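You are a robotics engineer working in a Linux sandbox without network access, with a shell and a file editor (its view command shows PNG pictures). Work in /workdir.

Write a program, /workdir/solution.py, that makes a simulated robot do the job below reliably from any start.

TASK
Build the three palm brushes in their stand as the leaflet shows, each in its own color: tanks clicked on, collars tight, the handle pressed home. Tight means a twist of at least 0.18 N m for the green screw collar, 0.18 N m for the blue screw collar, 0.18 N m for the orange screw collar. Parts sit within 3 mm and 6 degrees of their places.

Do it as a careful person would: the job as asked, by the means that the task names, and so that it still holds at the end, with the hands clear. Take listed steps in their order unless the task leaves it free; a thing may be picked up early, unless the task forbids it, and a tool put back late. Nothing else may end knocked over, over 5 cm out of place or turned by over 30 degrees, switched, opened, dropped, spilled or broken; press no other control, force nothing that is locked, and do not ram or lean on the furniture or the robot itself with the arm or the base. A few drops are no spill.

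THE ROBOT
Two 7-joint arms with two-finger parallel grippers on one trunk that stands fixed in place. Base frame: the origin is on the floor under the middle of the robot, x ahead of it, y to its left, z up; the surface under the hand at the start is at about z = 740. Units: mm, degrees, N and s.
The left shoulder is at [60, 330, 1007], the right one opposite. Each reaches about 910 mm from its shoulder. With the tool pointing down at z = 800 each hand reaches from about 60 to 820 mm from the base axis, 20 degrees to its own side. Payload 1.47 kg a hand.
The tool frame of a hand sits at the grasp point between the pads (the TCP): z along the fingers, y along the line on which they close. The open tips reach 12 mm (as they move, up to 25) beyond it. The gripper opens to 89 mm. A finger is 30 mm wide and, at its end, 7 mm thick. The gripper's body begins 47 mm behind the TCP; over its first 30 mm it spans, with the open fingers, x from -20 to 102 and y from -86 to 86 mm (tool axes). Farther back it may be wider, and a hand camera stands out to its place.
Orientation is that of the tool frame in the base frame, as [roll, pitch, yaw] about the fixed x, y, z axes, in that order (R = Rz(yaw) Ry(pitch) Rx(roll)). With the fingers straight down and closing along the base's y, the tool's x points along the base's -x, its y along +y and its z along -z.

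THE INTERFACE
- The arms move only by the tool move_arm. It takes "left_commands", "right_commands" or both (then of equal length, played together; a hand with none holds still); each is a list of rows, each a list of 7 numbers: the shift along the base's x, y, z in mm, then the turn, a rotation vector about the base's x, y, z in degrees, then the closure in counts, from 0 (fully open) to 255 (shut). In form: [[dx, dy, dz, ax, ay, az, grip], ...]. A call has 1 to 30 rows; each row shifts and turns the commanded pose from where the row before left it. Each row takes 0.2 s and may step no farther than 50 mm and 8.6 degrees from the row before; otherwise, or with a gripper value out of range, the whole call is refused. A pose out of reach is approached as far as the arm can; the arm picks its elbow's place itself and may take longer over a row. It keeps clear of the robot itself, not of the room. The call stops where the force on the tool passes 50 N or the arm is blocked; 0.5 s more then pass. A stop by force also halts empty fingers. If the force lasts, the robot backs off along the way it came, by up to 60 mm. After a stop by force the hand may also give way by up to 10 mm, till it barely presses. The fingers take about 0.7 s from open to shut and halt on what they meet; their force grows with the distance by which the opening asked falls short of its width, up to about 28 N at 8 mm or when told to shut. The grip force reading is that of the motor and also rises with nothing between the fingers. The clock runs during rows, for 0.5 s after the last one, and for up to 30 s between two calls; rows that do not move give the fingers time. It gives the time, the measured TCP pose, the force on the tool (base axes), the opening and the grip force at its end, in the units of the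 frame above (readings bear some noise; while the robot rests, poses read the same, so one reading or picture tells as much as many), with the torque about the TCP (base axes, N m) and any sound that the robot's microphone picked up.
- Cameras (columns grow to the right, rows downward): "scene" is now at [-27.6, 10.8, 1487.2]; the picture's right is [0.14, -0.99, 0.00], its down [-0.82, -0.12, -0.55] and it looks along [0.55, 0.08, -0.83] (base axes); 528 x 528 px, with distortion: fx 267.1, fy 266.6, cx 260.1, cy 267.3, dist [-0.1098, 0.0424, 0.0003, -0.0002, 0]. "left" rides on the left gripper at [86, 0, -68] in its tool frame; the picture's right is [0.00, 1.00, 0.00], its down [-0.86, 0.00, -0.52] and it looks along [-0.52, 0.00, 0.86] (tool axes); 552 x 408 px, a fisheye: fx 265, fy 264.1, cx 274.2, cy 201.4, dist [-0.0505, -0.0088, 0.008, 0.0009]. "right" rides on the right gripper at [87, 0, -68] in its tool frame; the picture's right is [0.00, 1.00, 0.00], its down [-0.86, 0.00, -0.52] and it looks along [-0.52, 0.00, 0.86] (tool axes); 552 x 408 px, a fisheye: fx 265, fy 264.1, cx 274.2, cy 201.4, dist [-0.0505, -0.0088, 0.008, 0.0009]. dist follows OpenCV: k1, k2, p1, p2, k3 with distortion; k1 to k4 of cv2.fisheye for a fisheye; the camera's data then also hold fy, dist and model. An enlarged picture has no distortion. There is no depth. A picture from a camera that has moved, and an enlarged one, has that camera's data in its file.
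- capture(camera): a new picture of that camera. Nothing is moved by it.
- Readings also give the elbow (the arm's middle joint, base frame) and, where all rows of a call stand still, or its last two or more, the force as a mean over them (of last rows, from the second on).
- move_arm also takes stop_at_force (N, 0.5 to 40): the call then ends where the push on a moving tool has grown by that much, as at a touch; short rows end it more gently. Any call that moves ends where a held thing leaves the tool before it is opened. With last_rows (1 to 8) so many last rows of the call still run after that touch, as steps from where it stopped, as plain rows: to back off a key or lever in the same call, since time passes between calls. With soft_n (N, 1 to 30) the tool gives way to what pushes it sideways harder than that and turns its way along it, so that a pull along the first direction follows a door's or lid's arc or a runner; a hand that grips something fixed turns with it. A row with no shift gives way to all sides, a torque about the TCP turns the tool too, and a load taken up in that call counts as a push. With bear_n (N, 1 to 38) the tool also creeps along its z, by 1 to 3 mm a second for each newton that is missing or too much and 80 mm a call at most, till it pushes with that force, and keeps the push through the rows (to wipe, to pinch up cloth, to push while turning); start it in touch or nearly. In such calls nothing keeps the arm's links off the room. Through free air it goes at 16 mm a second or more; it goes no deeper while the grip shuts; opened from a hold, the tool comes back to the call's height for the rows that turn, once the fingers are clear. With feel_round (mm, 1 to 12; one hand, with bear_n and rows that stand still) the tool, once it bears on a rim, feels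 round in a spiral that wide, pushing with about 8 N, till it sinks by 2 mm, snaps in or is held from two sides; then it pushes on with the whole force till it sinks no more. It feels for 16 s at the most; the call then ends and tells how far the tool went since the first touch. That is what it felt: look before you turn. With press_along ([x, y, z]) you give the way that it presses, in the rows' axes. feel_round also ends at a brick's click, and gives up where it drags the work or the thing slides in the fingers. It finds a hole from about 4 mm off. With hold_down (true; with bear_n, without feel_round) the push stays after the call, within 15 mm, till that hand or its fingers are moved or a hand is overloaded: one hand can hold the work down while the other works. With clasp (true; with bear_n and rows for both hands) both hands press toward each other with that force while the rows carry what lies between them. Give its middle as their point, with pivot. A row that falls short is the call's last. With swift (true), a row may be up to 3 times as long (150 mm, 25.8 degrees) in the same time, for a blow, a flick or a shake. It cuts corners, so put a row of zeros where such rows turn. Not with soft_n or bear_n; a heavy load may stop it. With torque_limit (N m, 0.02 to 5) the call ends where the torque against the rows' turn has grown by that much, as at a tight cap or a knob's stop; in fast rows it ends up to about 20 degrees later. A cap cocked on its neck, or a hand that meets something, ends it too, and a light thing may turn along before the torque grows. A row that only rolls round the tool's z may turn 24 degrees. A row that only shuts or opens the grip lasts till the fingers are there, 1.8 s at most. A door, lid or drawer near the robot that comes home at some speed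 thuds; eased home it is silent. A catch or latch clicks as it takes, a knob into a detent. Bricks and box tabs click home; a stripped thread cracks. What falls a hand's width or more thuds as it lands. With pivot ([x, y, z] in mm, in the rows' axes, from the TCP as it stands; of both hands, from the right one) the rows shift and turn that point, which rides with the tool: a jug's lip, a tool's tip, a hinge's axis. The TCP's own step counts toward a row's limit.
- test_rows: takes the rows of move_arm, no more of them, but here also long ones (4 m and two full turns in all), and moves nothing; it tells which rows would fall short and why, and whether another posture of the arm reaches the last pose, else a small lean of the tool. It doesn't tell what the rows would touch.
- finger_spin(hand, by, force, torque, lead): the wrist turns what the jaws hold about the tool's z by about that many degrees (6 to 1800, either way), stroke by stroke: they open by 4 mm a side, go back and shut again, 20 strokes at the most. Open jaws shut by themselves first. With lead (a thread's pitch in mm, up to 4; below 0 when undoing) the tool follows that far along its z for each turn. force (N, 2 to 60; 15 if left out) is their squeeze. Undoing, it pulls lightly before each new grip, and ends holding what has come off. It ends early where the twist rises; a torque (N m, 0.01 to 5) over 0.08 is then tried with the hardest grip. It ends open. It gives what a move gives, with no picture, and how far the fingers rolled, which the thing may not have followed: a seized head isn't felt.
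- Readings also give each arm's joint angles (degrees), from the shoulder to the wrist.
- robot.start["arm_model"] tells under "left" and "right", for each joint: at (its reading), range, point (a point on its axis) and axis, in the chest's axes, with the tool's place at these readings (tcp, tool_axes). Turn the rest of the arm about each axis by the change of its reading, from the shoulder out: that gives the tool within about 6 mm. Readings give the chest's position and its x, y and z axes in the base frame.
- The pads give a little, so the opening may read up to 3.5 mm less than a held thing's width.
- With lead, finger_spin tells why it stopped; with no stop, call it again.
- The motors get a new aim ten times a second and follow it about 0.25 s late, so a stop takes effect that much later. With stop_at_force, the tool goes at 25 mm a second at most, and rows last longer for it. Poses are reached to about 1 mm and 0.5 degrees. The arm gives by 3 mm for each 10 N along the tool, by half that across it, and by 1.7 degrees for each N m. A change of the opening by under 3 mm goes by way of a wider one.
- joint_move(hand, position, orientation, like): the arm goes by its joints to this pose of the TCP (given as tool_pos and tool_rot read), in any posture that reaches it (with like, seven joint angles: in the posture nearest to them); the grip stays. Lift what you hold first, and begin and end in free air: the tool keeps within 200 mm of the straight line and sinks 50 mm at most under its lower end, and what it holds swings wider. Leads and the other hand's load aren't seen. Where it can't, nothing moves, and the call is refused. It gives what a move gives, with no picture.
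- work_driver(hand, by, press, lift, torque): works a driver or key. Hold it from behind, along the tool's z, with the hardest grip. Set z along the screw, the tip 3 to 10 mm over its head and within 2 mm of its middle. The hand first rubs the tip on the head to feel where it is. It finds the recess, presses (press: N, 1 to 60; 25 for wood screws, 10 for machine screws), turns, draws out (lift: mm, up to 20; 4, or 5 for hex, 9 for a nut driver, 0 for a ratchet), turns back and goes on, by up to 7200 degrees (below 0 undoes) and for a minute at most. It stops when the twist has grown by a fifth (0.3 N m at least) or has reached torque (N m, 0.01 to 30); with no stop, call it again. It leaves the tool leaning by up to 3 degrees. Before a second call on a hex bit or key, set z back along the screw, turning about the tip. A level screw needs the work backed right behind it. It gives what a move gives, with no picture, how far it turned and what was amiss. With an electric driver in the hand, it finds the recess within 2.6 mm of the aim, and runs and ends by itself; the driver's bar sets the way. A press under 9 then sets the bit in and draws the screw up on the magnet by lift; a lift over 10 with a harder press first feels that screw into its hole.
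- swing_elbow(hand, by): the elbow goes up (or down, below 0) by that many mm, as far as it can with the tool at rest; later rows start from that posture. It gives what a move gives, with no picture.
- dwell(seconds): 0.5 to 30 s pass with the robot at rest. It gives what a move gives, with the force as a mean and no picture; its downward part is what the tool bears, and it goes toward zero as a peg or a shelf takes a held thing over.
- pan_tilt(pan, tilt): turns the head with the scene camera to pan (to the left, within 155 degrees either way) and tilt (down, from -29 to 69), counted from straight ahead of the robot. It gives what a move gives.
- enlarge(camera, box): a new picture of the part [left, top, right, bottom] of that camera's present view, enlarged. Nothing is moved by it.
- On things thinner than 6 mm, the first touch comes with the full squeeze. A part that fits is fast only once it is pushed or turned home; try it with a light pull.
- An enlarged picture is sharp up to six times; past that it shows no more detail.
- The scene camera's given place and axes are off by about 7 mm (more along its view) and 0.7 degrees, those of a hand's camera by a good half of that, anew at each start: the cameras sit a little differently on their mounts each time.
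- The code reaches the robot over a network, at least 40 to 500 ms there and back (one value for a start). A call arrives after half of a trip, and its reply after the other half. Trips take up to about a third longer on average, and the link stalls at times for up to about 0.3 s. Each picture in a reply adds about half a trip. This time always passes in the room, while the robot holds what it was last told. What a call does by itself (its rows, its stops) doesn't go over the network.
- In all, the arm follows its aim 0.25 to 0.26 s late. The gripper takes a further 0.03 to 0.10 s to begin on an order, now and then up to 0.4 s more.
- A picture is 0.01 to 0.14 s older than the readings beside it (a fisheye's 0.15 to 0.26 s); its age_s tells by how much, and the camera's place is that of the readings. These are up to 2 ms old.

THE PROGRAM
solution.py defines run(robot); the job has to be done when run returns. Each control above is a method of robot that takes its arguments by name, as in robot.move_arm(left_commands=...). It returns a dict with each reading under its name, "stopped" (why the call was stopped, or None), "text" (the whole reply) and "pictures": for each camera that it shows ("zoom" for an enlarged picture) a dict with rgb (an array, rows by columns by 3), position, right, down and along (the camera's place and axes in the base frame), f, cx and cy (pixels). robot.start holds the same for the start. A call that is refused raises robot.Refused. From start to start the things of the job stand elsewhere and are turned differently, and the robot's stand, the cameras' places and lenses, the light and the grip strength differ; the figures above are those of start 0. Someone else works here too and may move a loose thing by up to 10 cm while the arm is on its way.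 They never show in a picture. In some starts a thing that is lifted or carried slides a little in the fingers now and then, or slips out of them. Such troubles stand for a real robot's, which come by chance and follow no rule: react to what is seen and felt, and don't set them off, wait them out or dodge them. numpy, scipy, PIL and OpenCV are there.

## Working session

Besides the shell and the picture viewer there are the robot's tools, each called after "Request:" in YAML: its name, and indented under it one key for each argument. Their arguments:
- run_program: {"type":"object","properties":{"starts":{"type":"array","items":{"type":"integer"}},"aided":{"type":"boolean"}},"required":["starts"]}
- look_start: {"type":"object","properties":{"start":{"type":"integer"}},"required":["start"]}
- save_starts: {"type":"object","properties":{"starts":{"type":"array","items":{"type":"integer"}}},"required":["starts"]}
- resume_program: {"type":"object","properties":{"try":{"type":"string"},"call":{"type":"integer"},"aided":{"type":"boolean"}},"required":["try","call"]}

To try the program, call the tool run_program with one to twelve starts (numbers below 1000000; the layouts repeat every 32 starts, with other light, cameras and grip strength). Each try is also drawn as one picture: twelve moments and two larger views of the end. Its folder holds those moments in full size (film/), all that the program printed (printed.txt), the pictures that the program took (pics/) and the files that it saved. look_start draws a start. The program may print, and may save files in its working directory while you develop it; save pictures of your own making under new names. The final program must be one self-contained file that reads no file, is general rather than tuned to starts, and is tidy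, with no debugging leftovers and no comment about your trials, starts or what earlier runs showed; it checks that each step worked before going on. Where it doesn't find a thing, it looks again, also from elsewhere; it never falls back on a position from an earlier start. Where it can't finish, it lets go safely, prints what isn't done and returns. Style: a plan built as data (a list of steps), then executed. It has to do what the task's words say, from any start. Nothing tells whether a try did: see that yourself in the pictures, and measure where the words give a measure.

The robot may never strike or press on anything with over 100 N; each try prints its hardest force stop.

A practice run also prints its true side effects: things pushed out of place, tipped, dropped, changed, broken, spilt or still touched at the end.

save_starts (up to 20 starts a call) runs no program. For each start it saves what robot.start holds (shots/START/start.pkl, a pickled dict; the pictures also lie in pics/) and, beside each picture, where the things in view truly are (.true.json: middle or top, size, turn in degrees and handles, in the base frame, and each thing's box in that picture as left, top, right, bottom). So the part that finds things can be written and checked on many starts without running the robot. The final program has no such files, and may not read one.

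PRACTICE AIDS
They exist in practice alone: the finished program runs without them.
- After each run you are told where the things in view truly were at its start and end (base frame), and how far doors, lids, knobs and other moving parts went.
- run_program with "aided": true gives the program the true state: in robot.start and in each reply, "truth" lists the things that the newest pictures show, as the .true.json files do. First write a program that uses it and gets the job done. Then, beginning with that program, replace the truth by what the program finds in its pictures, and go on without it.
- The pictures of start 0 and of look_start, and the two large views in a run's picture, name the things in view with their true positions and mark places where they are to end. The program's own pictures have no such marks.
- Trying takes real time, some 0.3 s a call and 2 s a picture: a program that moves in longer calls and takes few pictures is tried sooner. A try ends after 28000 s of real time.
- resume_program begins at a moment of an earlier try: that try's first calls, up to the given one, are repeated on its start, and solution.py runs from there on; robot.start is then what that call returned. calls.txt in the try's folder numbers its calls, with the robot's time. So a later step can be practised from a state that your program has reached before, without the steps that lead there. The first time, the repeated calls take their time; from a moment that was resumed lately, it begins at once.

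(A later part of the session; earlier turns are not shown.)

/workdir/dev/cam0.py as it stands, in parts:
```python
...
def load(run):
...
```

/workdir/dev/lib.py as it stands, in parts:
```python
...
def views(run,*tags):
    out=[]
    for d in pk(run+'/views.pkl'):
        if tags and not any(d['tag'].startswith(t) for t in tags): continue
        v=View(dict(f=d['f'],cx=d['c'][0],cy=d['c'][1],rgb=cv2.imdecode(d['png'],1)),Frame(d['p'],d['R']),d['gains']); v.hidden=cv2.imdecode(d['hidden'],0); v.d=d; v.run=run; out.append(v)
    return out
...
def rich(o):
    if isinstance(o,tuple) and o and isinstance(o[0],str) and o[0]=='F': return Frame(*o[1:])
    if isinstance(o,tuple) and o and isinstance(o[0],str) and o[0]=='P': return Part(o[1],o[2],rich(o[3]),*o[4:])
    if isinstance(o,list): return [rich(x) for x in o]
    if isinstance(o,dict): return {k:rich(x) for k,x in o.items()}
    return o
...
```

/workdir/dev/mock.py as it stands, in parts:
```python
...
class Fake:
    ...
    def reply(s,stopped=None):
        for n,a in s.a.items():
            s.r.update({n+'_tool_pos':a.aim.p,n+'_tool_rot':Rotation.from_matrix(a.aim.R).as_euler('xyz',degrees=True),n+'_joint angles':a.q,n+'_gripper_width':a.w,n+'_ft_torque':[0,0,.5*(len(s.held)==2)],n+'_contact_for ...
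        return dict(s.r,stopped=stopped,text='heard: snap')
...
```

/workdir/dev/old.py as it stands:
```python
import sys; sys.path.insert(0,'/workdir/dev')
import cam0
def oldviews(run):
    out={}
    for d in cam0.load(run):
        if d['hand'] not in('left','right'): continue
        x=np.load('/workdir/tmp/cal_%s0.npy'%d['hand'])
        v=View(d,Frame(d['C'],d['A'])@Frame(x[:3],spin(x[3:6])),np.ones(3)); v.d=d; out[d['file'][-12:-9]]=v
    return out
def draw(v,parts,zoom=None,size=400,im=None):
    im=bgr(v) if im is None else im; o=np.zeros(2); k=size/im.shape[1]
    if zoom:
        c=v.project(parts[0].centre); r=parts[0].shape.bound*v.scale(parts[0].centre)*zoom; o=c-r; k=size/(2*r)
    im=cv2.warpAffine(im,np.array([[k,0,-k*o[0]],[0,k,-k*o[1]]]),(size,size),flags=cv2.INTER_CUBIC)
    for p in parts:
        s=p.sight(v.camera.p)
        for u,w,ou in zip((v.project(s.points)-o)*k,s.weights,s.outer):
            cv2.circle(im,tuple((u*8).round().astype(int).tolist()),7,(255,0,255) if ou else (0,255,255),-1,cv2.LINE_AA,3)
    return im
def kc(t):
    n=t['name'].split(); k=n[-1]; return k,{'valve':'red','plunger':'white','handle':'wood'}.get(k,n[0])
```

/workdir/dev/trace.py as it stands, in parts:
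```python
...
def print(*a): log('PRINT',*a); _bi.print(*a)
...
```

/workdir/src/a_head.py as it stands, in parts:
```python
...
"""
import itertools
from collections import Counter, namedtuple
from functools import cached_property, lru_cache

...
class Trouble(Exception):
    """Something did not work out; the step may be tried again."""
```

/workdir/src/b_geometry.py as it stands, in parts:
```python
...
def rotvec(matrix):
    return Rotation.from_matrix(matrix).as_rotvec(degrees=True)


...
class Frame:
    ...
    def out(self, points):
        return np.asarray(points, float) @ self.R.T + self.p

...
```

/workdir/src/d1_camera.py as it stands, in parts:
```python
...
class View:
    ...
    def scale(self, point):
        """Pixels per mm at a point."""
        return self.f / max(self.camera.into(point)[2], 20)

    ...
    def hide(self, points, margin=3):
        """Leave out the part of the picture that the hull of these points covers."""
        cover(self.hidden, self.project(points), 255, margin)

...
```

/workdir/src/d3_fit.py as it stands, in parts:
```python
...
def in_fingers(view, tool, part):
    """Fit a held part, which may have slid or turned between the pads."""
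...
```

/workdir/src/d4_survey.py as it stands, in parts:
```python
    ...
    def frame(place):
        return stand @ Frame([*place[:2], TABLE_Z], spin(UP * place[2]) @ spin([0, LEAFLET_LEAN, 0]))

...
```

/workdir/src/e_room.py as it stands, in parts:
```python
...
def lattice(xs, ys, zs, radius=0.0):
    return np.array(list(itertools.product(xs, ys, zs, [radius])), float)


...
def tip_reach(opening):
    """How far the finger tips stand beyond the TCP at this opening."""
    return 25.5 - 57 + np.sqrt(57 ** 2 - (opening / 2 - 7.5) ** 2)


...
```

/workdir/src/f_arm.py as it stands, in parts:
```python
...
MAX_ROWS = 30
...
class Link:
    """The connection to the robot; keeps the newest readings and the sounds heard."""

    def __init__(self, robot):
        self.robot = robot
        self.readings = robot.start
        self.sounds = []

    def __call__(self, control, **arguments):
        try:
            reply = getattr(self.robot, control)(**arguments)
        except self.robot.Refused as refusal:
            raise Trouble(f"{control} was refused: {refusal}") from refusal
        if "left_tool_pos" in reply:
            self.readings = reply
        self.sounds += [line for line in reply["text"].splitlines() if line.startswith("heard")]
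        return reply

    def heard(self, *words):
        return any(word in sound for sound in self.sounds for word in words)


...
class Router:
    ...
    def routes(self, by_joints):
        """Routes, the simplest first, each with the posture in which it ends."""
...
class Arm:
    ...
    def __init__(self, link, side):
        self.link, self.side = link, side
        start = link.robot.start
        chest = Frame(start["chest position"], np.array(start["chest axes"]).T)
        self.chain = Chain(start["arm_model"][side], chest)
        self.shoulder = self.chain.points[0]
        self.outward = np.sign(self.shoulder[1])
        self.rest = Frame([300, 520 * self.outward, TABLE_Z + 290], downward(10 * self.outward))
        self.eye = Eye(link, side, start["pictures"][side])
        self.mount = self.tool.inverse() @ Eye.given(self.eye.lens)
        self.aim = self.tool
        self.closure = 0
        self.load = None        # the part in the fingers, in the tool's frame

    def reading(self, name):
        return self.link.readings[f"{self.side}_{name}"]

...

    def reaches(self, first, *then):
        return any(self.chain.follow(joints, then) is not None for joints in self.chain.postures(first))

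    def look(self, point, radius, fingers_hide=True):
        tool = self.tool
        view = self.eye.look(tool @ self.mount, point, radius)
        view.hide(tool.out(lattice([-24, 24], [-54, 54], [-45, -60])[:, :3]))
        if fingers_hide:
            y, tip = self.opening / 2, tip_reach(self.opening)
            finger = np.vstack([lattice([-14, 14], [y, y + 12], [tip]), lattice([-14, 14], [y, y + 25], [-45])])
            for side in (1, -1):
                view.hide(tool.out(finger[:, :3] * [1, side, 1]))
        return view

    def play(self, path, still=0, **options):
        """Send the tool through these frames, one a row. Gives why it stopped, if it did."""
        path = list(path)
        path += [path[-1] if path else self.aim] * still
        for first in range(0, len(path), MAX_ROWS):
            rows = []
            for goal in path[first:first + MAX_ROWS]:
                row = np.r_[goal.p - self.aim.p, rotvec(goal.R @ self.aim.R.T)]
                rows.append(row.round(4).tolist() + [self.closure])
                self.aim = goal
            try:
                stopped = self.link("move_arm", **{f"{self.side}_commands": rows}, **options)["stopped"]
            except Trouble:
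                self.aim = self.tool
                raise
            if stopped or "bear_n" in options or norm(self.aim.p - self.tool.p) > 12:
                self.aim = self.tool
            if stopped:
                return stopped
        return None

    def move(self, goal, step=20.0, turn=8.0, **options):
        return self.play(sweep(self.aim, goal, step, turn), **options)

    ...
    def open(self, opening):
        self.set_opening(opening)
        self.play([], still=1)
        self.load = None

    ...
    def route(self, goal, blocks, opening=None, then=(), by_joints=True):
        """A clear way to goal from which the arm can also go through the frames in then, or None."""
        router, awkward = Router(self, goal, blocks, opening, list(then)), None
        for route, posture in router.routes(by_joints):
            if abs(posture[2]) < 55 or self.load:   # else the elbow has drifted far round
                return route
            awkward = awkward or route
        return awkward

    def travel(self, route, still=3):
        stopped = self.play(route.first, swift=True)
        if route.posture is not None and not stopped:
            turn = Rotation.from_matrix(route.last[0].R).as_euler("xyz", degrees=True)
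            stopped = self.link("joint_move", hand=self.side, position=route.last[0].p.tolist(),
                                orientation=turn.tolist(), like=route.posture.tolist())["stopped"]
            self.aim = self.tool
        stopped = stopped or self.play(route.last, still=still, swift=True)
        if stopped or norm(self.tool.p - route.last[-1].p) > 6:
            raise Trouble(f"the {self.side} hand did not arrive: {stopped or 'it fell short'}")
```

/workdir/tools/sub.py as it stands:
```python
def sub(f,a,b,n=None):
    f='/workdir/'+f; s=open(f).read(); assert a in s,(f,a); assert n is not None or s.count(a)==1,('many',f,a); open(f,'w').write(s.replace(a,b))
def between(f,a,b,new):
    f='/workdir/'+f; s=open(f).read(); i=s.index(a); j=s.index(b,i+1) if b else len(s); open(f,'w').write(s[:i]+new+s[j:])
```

```bash
cd /workdir && cat > dev/heldstat.py <<'E'
exec(open('/workdir/dev/lib.py').read())
from collections import defaultdict
def tr(v,p):
    T=[t for t in v.d['truth'] or [] if kc(t)==(p.kind,p.color)]
    t=min(T,key=lambda t:norm(p.centre-t['centre']),default=None)
    return t if t and norm(p.centre-t['centre'])<15 else None
D=float(sys.argv[1])
S=defaultdict(list)
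for run in sys.argv[2:]:
    for v in views('/workdir/runs/'+run,'held'):
        seat=rich(v.d['part']); k=int(D*v.scale(seat.centre))
        v.hidden=cv2.dilate(v.hidden,np.ones((1,2*k+1)))
        tool=rich(v.d['tool']); p=in_fingers(v,tool,seat); t=tr(v,p)
        if t and (run,v.d['n'])!=('020_start0',345):
            e=(p.centre-t['centre'])@tool.R; S[p.kind].append([p.score*10,*e,*((seat.centre-t['centre'])@tool.R)])
            if norm(e)>1.5: print(run,v.d['n'],p,e,round(p.score,2))
for k in sorted(S):
    a=np.array(S[k]); print(k,len(a),'mean',a.mean(0),'sd',a.std(0),'min score',a[:,0].min().round(1))
E
python3 dev/heldstat.py 0 020_start0 020_start4 020_start15 020_start39; python3 dev/heldstat.py 1 020_start0 020_start4 020_start15 020_start39
```

```text
020_start0 343 orange button [ 0.8  0.1 -1.4] 0.5
020_start0 364 green collar [-0.1  0.4 -1.5] 0.81
020_start4 118 red valve [-1.9  0.3  1.2] 0.77
020_start4 138 red valve [-1.1  0.7  1.5] 0.75
020_start4 294 green button [ 0.9  0.7 -1.4] 0.57
button 10 mean [ 5.1 -0.   0.3 -0.4 -0.1  0.1 -0.5] sd [0.3 0.5 0.3 0.6 0.6 0.2 0.6] min score 4.6
collar 4 mean [ 7.4 -0.2  0.2 -0.5 -0.2  0.1 -0.5] sd [0.4 0.2 0.5 0.6 0.1 0.4 0.9] min score 7.0
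head 12 mean [ 7.  -0.2  0.1  0.1 -0.1 -0.1  0.2] sd [0.3 0.3 0.4 0.4 0.3 0.4 0.4] min score 6.2
plunger 14 mean [ 6.3 -0.4  0.3 -0.1 -0.1  0.1 -0.4] sd [1.  0.4 0.3 0.3 0.5 0.3 0.9] min score 4.6
tank 8 mean [6.7 0.1 0.2 0.  0.1 0.1 0. ] sd [0.6 0.4 0.3 0.5 0.5 0.4 0.5] min score 5.8
valve 15 mean [ 6.9 -0.6  0.1  0.2 -0.5 -0.1  0.1] sd [0.6 0.6 0.3 0.6 0.5 0.3 0.5] min score 5.6
020_start0 177 red valve [-1.6  0.2  0.6] 0.62
020_start0 343 orange button [ 0.8  0.1 -1.4] 0.44
020_start0 364 green collar [-0.1  0.4 -1.5] 0.79
020_start4 138 red valve [-1.1  0.7  1.5] 0.69
020_start4 294 green button [ 0.9  0.7 -1.4] 0.54
button 10 mean [ 4.7  0.   0.3 -0.4 -0.1  0.1 -0.5] sd [0.3 0.5 0.3 0.6 0.6 0.2 0.6] min score 4.3
collar 4 mean [ 7.1 -0.2  0.2 -0.5 -0.2  0.1 -0.5] sd [0.5 0.2 0.5 0.6 0.1 0.4 0.9] min score 6.7
head 12 mean [ 6.9 -0.2  0.1  0.1 -0.1 -0.1  0.2] sd [0.2 0.3 0.4 0.4 0.3 0.4 0.4] min score 6.2
plunger 14 mean [ 6.2 -0.4  0.3 -0.1 -0.1  0.1 -0.4] sd [0.9 0.4 0.3 0.3 0.5 0.3 0.9] min score 4.5
tank 8 mean [6.5 0.1 0.2 0.  0.1 0.1 0. ] sd [0.6 0.4 0.3 0.5 0.5 0.4 0.5] min score 5.3
valve 15 mean [ 6.4 -0.7  0.   0.2 -0.5 -0.1  0.1] sd [0.3 0.5 0.3 0.5 0.5 0.3 0.5] min score 5.5
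```

```bash
cd /workdir && grep -l test_rows dev/*.py runs/*/solution.py 2>/dev/null | head; grep -h -i "would\|fall short" runs/*/printed.txt runs/*/out.txt 2>/dev/null | cut -c1-330 | sort | uniq | head -20; cat dev/mock.py | cut -c1-250
```

```text
runs/004_start0/solution.py
#365 730s/744    ! ['left hand out of reach, approached as far as the arm can: row 18 (row 18: the arm would meet the other arm; short by 17.0 mm and 0.0 degrees)']
#367 739s/752    ! ['left hand out of reach, approached as far as the arm can: row 19 (row 19: the arm would meet the other arm; short by 35.0 mm and 0.0 degrees)']
#369 748s/762    ! ['left hand out of reach, approached as far as the arm can: row 18 (row 18: the arm would meet the other arm; short by 3.0 mm and 0.0 degrees)']
right hand would fall short: row 1, 2 (row 1: joint 7 at its end (1 is at the shoulder); short by 1.0 mm and 33.0 degrees; another posture of the arm reaches the last pose)
exec(open('/workdir/dev/lib.py').read())
import traceback
VERB='-v' in sys.argv
def layout(rng,stand):
    parts=[Part('handle','wood',stand@Frame(HANDLE_HOME,spin([rng.uniform(-6,6),0,0])),1)]
    posts=[Block(stand@Frame([x,y,top-15]),(r,15)) for x,y,r,top in POSTS]+parts[0].blocks()
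    for kind in STACK:
        for c in COLORS:
            while True:
                u=rng.random(); tilt=0
                if kind in('valve','plunger','tank') and u<.3: tilt={'valve':90,'plunger':81,'tank':90}[kind]
                elif kind=='tank' and u<.5: tilt=180
                elif '-hard' in sys.argv and u>.85: tilt=180
                p=stand.out([rng.uniform(-175,150),rng.uniform(-395,470),0])
                g=grounds_near(stand,p,SHAPES[kind].bound)
                if len(g)>1 or g[0]==PLATE_Z: continue
                q=Part(kind,OWN_COLORS.get(kind,c),Frame.along(p,spin(level(rng.uniform(0,360))*tilt)@UP),1)
                q=q.shifted(vec(*p[:2],g[0])-vec(*q.centre[:2],q.bottom))
                if kind not in('valve','plunger') and tilt==0 and rng.random()<.3:
                    R=SHAPES[kind].pieces[0].profile[:,0].max(); t=rng.uniform(np.degrees(np.arcsin(6.2/R)),np.degrees(np.arcsin(11.5/R))-8*(kind=='tank'))
                    e=rng.choice([0,0,0,180,180,180,90,-90]); n=level(e); at=vec(*BOARD.centre,0)+n*[*BOARD.half,0]+level(e+90)*[*BOARD.half,0]*rng.uniform(-.9,.9)
                    fr=Frame(stand.out(at)+n*(12/np.tan(np.radians(t))-R)+UP*TABLE_Z); q=q.at(fr.turned(level(e+90)*t,fr.p+n*R))
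                elif tilt in(90,81) and rng.random()<.6:
                    e=rng.choice([0,180]); n=level(e); q=q.shifted(vec(0,0,TABLE_Z-q.bottom)); q=q.shifted(n*(rng.uniform(0,20)+155-((q.corners-stand.out([-38,0,0]))@n).min()))
                if clearance(posts+[b for o in parts for b in o.blocks()],BASE,q.balls())>12: parts.append(q); break
    return parts
class Fake:
    class Refused(Exception): pass
    def __init__(s,seed):
        s.start=pickle.load(open(f'/workdir/shots/{seed%16}/start.pkl','rb')); rng=np.random.default_rng(seed)
        s.stand=Frame([rng.choice([458,508,558,608]),rng.uniform(-50,100),0]); s.parts=layout(rng,s.stand)
        s.leaflet=s.stand@Frame([215,rng.uniform(-150,150),TABLE_Z],spin(UP*rng.uniform(-8,8))@spin([0,27,0]))
        s.r={k:v for k,v in s.start.items() if k!='pictures'}; l=Link(s); s.a={n:Arm(l,n) for n in('left','right')}; s.held={}; s.jm=0
        for a in s.a.values(): a.q=a.joints; a.w=88.5
    def reply(s,stopped=None):
        for n,a in s.a.items():
            s.r.update({n+'_tool_pos':a.aim.p,n+'_tool_rot':Rotation.from_matrix(a.aim.R).as_euler('xyz',degrees=True),n+'_joint angles':a.q,n+'_gripper_width':a.w,n+'_ft_torque':[0,0,.5*(len(s.held)==2)],n+'_contact_force':[0,0,0]})
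        return dict(s.r,stopped=stopped,text='heard: snap')
    def hit(s,n,a):
        mine=s.held.get(n,(None,))[0]
        for p in s.parts:
            if p is not mine and norm(p.centre-a.aim.p)<200:
                c=clearance(p.blocks(),a.aim,hand_balls(a.w))
                if c<-1: print('   HIT',n,p,round(c,1))
        if a.aim.p[2]<950 and min(b.aim.p[2] for b in s.a.values() if b is not a)<950:
            o=[b for b in s.a.values() if b is not a][0]; c=clearance([Cluster(o.aim,hand_balls(o.w))],a.aim,hand_balls(a.w))
            if c<2: print('   HANDS',round(c,1))
    def move_arm(s,**k):
        for n,a in s.a.items():
            for row in k.get(n+'_commands',[]):
                f=3 if k.get('swift') else 1; roll=norm(np.cross(row[3:6],a.aim.axis))<.05 and norm(row[:3])<.01
                if norm(row[:3])>50*f or norm(row[3:6])>max(8.6*f,24*roll): raise s.Refused(str(row))
                a.aim=Frame(a.aim.p+row[:3],spin(row[3:6])@a.aim.R); q=a.chain.solve(a.q,a.aim,30)
                s.r['clock']+=max(.2,norm(row[:3])/25*('stop_at_force' in k))
                if q is None or q[3]<15 or np.abs(q).max()>175: print('   UNREACH',n,q)
                else: a.q=q
                w=float(np.clip((252-row[6])/2.83,0,88.5))
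                if n in s.held and w>a.w+1:
                    p,rel=s.held.pop(n)
                    if p.tilt<1 and abs(p.bottom-p.fitting.seat-p.fitting.drop+p.fitting.push)<1: p.__dict__=p.shifted(UP*(p.fitting.seat-p.bottom)).__dict__; p.fixed=1
                    if getattr(p,'fixed',0) and p.kind=='collar' and rel is None: p.__dict__=p.shifted(UP*(max(830,p.bottom-2.6)-p.bottom)).__dict__; p.fixed=1
                if n not in s.held and w<a.w-1:
                    c=[(b.width,id(p),p) for p in s.parts for b in p.fitting.bands for h in np.linspace(b.low+.5,b.high-.5,9) for x,y,z in [a.aim.into(p.frame.out([0,0,h]))] if abs(x)<15 and abs(y)<6 and -38<z-tip_reach(b.width)<0 and w<b.width<a.w]
                    c=[(p.shape.height,0,p) for p in s.parts if abs(p.frame.axis@a.aim.R[:,1])>.9 and norm(a.aim.into(p.centre)-[0,0,18])<16] or c
                    if c: a.w,_,p=max(c); s.held[n]=p,None if getattr(p,'fixed',0) else a.aim.inverse()@p.frame
                if n not in s.held: a.w=w
                elif s.held[n][1]: p,rel=s.held[n]; p.__dict__=p.at(a.aim@rel).__dict__
                s.hit(n,a)
        s.r['clock']+=.8
        return s.reply()
    def joint_move(s,hand,position,orientation,like):
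        a=s.a[hand]; a.aim=Frame(position,Rotation.from_euler('xyz',orientation,degrees=True).as_matrix()); a.q=vec(*like); s.jm+=1; s.r['clock']+=4
        if hand in s.held: print('   joint move with load')
        return s.reply()
def _fs(s): s.park(*s.arms); r=s.link.robot; s.bench=Bench(r.stand,COLORS,r.leaflet); s.bench.loose=[r.parts[0]]
def _sv(s): s.park(*s.arms); s.bench.loose=[p.at(p.frame) for p in s.link.robot.parts if not getattr(p,'fixed',0)]
def _cal(s,side):
    arm=[a for a in s.arms if a.side==side][0]
    for yaw,lean,d,y in CALIBRATION_VIEWS:
        if not s.hover(arm,s.bench.stand.out([0,y*arm.outward,PLATE_Z]),d,[yaw*arm.outward],lean): print('   no cal view',yaw)
Scout.find_stand=_fs; Scout.survey=_sv; Scout.calibrate=_cal; Scout.calibrate_head=lambda s:None
Scout.examine=lambda s,arm,p:p; Scout.seated=lambda s,v,seat,*a:seat; Arm.look=lambda *a,**k:1
in_fingers=lambda v,t,p:p
_g=Job.grip
def grip(s,part,g):
    if VERB or part.tilt>10: print(f"  {s.link.readings['clock']:.0f} {part} tilt {part.tilt:.0f} {g.arm.side} lean {angle(g.tool.axis,-UP):.0f} skew {angle(g.tool.axis,-part.frame.axis):.0f} cost {g.cost:.0f} cpu {time.process_time()-T0:.0f}") if VE
    s.link.robot.picks=getattr(s.link.robot,'picks',0)+1
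    return _g(s,part,g)
Job.grip=grip
for seed in [int(a) for a in sys.argv[1:] if a.isdigit()]:
    r=Fake(seed); T0=time.process_time()
    try: run(r)
    except Trouble as e: print('  TROUBLE',e)
    print(seed,r.stand.p,'clock',round(r.r['clock']),'picks',r.picks,'jm',r.jm,'cpu',round(time.process_time()-T0))
```

```bash
cd /workdir && grep -h -B1 -A2 "would fall short" runs/004_start0/printed.txt runs/004_start0/out.txt 2>/dev/null | cut -c1-200 | head; grep -n -B2 -A3 test_rows runs/004_start0/solution.py | cut -c1-200; cat src/d2_stand.py
```

```text
19 go 16.9 [599.9, 0.3, 949.5] [-180.0, 0.0, -180.0] F [-0.2, -0.5, -0.7] T [0.0, 0.0, -0.01] w 88.7 0.1 ["right joints allow a turn about the tool's z of: [340.0, -40.0]"]
right hand would fall short: row 1, 2 (row 1: joint 7 at its end (1 is at the shoulder); short by 1.0 mm and 33.0 degrees; another posture of the arm reaches the last pose)
{'stopped': None, 'text': 'every row is in reach', 'every row is in reach': '', 'truth': [{'name': 'green brush head', 'centre': [538.0, 224.0, 770.0], 'size': [53.0, 53.0, 36.0], 'yaw': 96.0, 'tilt':
22 turn 22.1 [501.6, -0.6, 949.1] [-179.9, -0.2, -0.1] F [0.2, 0.2, -0.9] T [-0.01, 0.01, -0.05] w 88.7 0.1 ["right joints allow a turn about the tool's z of: [140.0, -220.0]"]
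62-    b.call('dwell',seconds=1); b.show(h,'dwell')
63-    b.go(h,[600,0,950],down(180)); b.show(h,'go')
64:    print(b.call('test_rows',right_commands=[[0,0,0,0,0,90,0],[0,0,0,0,0,90,0]])['text'])
65:    r=b.call('test_rows',right_commands=[[0,0,0,0,0,-90,0],[0,0,0,0,0,-90,0]]); print(r)
66-    b.by(h,[-100,0,0],[0,0,-180]); b.show(h,'turn'); print(b.last['right_joint angles'])
67-    b.go(h,[600,40,900],down(0,75)); b.show(h,'go'); print(b.last['right_joint angles'])
68-    b.call('capture',camera=h)
# ------------------------------------------------------------------ the stand and calibration

Dot = namedtuple("Dot", "centre area rim")


def seat_place(color, order):
    return vec(0, SEAT_PITCH * (1 - order.index(color)), PLATE_Z)


def beyond(stand, points, surface):
    """How far points lie outside the outline of the table, the board or the plate."""
    return (np.abs(stand.into(points)[..., :2] - surface.centre) - surface.half).max(axis=-1)


def grounds_near(stand, point, margin):
    """The heights of the surfaces that lie under a point, give or take a margin."""
    plate, board = beyond(stand, point, PLATE), beyond(stand, point, BOARD)
    return [z for z, there in ((PLATE_Z, plate <= margin), (BOARD_Z, board <= margin and plate >= -margin),
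                               (TABLE_Z, board >= -margin)) if there]


def centre_and_area(rim):
    moments = cv2.moments((rim[:, :2] - rim[0, :2]).astype(np.float32))
    area = max(moments["m00"], 1e-6)
    return rim[0] + vec(moments["m10"] / area, moments["m01"] / area, 0), area


def dots_in(view, color):
    """Round patches of a color, of the size of a seat's dot, on a pale ground."""
    _, saturation, value = view.hsv
    chroma = saturation * value
    mask = (view.hue_near(color, 25) & (saturation > 0.33)).astype(np.uint8)
    count, labels, stats, _ = cv2.connectedComponentsWithStats(mask)
    for label in range(1, count):
        x, y, w, h, size = stats[label]
        if size < 60 or not view.shows(vec([x, y], [x + w, y + h]), 5).all():
            continue
        window = np.s_[y - 4:y + h + 4, x - 4:x + w + 4]
        patch = (labels[window] == label).astype(np.uint8)
        near = cv2.dilate(patch, np.ones((7, 7), np.uint8))
        middle = (np.median(chroma[window][patch > 0]) + np.median(chroma[window][near == 0])) / 2
        fine = cv2.resize(chroma[window] * near, None, fx=4, fy=4) > middle
        outlines = cv2.findContours(fine.astype(np.uint8), cv2.RETR_EXTERNAL, cv2.CHAIN_APPROX_NONE)[0]
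        if not outlines:
            continue
        rim = (max(outlines, key=len)[:, 0] + 0.5) / 4 - 0.5 + (x - 4, y - 4)
        on_plate = view.hit(rim, PLATE_Z)
        centre, area = centre_and_area(on_plate)
        if abs(area / DOT_AREA - 1) < 0.25 and norm(on_plate - centre, axis=1).std() < 1.0:
            yield Dot(centre, area, rim)


def stand_in(view):
    """The stand's frame and the colors of its seats from left to right, or None."""
    found = [[(color, dot.centre) for dot in dots_in(view, color)] for color in COLORS]
    for triple in itertools.product(*found):
        order, (left, middle, right) = zip(*sorted(triple, key=lambda dot: -dot[1][1]))
        if abs(norm(left - right) - 2 * SEAT_PITCH) < 10 and norm((left + right) / 2 - middle) < 4:
            return Frame(middle * vec(1, 1, 0), spin(UP * (heading(left - right) - 90))), order
    return None


def rough_gains(view):
    """Factors for red, green and blue that make the less colorful half of a picture look grey."""
    colors = view.raw[::4, ::4].reshape(-1, 3) + 1.0
    colors = colors[(colors.max(axis=1) < 250) & (colors.min(axis=1) > 20)]
    ratios = colors.mean(axis=1, keepdims=True) / colors
    gains = np.median(ratios, axis=0)
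    for _ in range(4):
        apart = norm(ratios - gains, axis=1)
        gains = np.median(ratios[apart <= np.median(apart)], axis=0)
    return gains


def grey_gains(view, stand):
    """Factors for red, green and blue that make the board look grey."""
    grid = stand.out(lattice(np.arange(-400, 400, 10), np.arange(-400, 400, 10), [BOARD_Z])[:, :3])
    pixels = view.project(grid[(beyond(stand, grid, BOARD) < -15) & (beyond(stand, grid, PLATE) > 20)])
    colors = sample(view.raw.astype(np.float32), pixels[view.shows(pixels)]) + 1
    return np.median(colors.mean(axis=1, keepdims=True) / colors, axis=0)


def solve_camera(views, stand, order, camera_doubt, stand_doubt):
    """A camera's correction, and the stand as the camera then sees it, from views of the dots."""
    seen = [(view, seat_place(color, order), view.rays(dot.rim) @ view.camera.R)
            for view in views for color in order for dot in dots_in(view, color)
            if norm(dot.centre - stand.out(seat_place(color, order))) < 45]

    def unpack(x):
        return Frame(x[:3], spin(x[3:6])), stand @ Frame(x[6:9], spin(UP * x[9]))

    def misses(x):
        correction, frame = unpack(x)
        found = []
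        for view, place, rays in seen:
            camera, place = view.camera @ correction, frame.out(place)
            rays = rays @ camera.R.T
            centre, _ = centre_and_area(camera.p + rays * (place[2] + 0.2 - camera.p[2]) / rays[:, 2:])
            found.append((centre - place)[:2] / 0.12)
        doubts = [camera_doubt] * 3 + [camera_doubt / 9] * 3 + [stand_doubt, stand_doubt, 0.3, stand_doubt]
        return np.r_[x / doubts, np.ravel(found)]

    if len(seen) < 2 * len(views):
        raise Trouble("too few of the stand's dots were seen")
    solved = least_squares(misses, np.zeros(10), lambda x: slopes(misses, x), loss="soft_l1", f_scale=2)
    if np.median(np.abs(solved.fun[10:])) > 3:
        raise Trouble("the views of the stand do not agree")
    correction, frame = unpack(solved.x)
    return correction, Frame(frame.p * vec(1, 1, 0), frame.R)


def slopes(function, x, step=0.02):
    here = function(x)
    return np.array([(function(x + step * axis) - here) / step for axis in np.eye(len(x))]).T


def solve_offset(tools, cameras):
    """The constant shift between the given places of a hand's camera and its tool's readings."""
    rows = [np.c_[tool.R, np.eye(3)] for tool in tools] + [np.c_[np.zeros((3, 3)), np.eye(3) * 0.3]]
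    gaps = [camera.p - tool.p for tool, camera in zip(tools, cameras)] + [np.zeros(3)]
    return -np.linalg.lstsq(np.vstack(rows), np.concatenate(gaps), rcond=None)[0][3:]
```

```bash
cd /workdir && cp -r src tmp/src_bak1 && python3 - <<'E'
exec(open('tools/sub.py').read())
sub('src/a_head.py','import itertools\n','import itertools\nimport re\n')
# ---- arm
sub('src/f_arm.py','''        self.sounds += [line for line in reply["text"].splitlines() if line.startswith("heard")]
        return reply

    def heard(self, *words):
        return any(word in sound for sound in self.sounds for word in words)
''','''        for line in reply["text"].splitlines():
            if line.startswith("heard"):
                self.sounds += re.findall("snap|pop", line)
        return reply
''')
sub('src/f_arm.py','keeps the newest readings and the sounds heard.','keeps the newest readings and the sounds of the snap fits.')
sub('src/f_arm.py','''        self.load = None        # the part in the fingers, in the tool's frame
''','''        self.load = None        # the part in the fingers, in the tool's frame
        self.engaged = False    # whether the fingers are down among things
        self.barred = []        # tool frames that the arm has fallen short of
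''')
sub('src/f_arm.py','''    def reaches(self, first, *then):
        return any(''','''    def reaches(self, first, *then):
        if any(norm(first.p - frame.p) < 40 and norm(rotvec(first.R @ frame.R.T)) < 25 for frame in self.barred):
            return False
        return any(''')
sub('src/f_arm.py','''    def look(self, point, radius, fingers_hide=True):
        tool = self.tool
        view = self.eye.look(tool @ self.mount, point, radius)
        view.hide(tool.out(lattice([-24, 24], [-54, 54], [-45, -60])[:, :3]))
        if fingers_hide:
            y, tip = self.opening / 2, tip_reach(self.opening)
            finger = np.vstack([lattice([-14, 14], [y, y + 12], [tip]), lattice([-14, 14], [y, y + 25], [-45])])
            for side in (1, -1):
                view.hide(tool.out(finger[:, :3] * [1, side, 1]))
        return view
''','''    def look(self, point, radius):
        """A view from the hand's camera, with the hand itself left out."""
        tool, y, tip = self.tool, self.opening / 2 - 0.7, tip_reach(self.opening)
        view = self.eye.look(tool @ self.mount, point, radius)
        view.hide(tool.out(lattice([-24, 24], [-54, 54], [-45, -60])[:, :3]))
        finger = np.vstack([lattice([-14, 14], [y, y + 13], [tip]), lattice([-14, 14], [y, y + 26], [-45])])
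        for side in (1, -1):
            view.hide(tool.out(finger[:, :3] * [1, side, 1]))
        return view

    def commands(self, path):
        rows = [np.r_[b.p - a.p, rotvec(b.R @ a.R.T)] for a, b in zip([self.aim, *path], path)]
        return {f"{self.side}_commands": [row.round(4).tolist() + [self.closure] for row in rows]}

    def can_follow(self, path):
        """Whether the robot itself expects the tool to get through these frames."""
        text = self.link("test_rows", **self.commands(path[::-1 - len(path) // MAX_ROWS][::-1]))["text"]
        shortfalls = re.findall(r"short by ([\\d.]+) mm and ([\\d.]+) degrees", text)
        return all(float(by) < 2.5 for shortfall in shortfalls for by in shortfall)
''')
sub('src/f_arm.py','''            rows = []
            for goal in path[first:first + MAX_ROWS]:
                row = np.r_[goal.p - self.aim.p, rotvec(goal.R @ self.aim.R.T)]
                rows.append(row.round(4).tolist() + [self.closure])
                self.aim = goal
            try:
                stopped = self.link("move_arm", **{f"{self.side}_commands": rows}, **options)["stopped"]
            except Trouble:
                self.aim = self.tool
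                raise
            if stopped or "bear_n" in options or norm(self.aim.p - self.tool.p) > 12:
                self.aim = self.tool
            if stopped:
''','''            frames = path[first:first + MAX_ROWS]
            stopped = self.link("move_arm", **self.commands(frames), **options)["stopped"]
            strayed = stopped or "bear_n" in options or "out of reach" in self.link.readings["text"]
            self.aim = self.tool if strayed else frames[-1]
            if stopped:
''')
sub('src/f_arm.py','''        for route, posture in router.routes(by_joints):
            if abs''','''        for route, posture in router.routes(by_joints):
            if route.posture is None and not self.can_follow([*route.last, *then]):
                if self.can_follow(route.last[:len(route.last) // 2 + 1]):
                    self.barred.append(goal)
                    return None
            elif abs''')
sub('src/f_arm.py','''                return route
            awkward = awkward or route
''','''                return route
            else:
                awkward = awkward or route
''')
sub('src/f_arm.py','''        if stopped or norm(self.tool.p - route.last[-1].p) > 6:
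            raise Trouble(f"the {self.side} hand did not arrive: {stopped or 'it fell short'}")
''','''        if stopped:
            raise Trouble(f"the {self.side} hand did not arrive: {stopped}")
        if norm(self.tool.p - route.last[-1].p) > (6 if still else 25):
            self.barred.append(route.last[-1])
            raise Trouble(f"the {self.side} hand fell short")
''')
E
grep -n "aim" src/f_arm.py | head -40; python3 - <<'E'
import pickle,numpy as np
h=open('/workdir/runs/020_start39/calls.pkl','rb'); C=[]
while True:
    try: C.append(pickle.load(h))
    except EOFError: break
for c in C:
    if c['n'] in (365,366,369):
        print(c['n'],np.array(c['args']['left_commands']).sum(0)[:3],c['r']['left_tool_pos'],[l for l in c['r']['text'].split('\n') if 'reach' in l or 'command' in l])
E
```

```text
142:        self.start, self.goal, self.balls = arm.aim, goal, arm.balls(opening)
224:        self.aim = self.tool
264:        return (0.3 * angle(tool.axis, -UP) + 0.03 * abs(winding - self.winding(self.aim)) + 0.03 * abs(winding)
283:        rows = [np.r_[b.p - a.p, rotvec(b.R @ a.R.T)] for a, b in zip([self.aim, *path], path)]
295:        path += [path[-1] if path else self.aim] * still
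300:            self.aim = self.tool if strayed else frames[-1]
306:        return self.play(sweep(self.aim, goal, step, turn), **options)
309:        return self.move(self.aim.shifted(by), **options)
319:        return self.play([self.aim] * wait + [Frame(self.aim.p, self.aim.R @ spin(-UP * turn)) for turn in turns],
371:            self.aim = self.tool
365 [ -85.572 -728.715 -194.726] [213.5, -211.3, 943.6] ['left hand out of reach, approached as far as the arm can: row 18 (row 18: the arm would meet the other arm; short by 17.0 mm and 0.0 degrees)']
366 [ 86.5005 731.2995  86.4   ] [299.0, 523.3, 1031.8] []
369 [ -85.572 -728.715 -194.726] [213.6, -209.1, 934.8] ['left hand out of reach, approached as far as the arm can: row 18 (row 18: the arm would meet the other arm; short by 3.0 mm and 0.0 degrees)']
```

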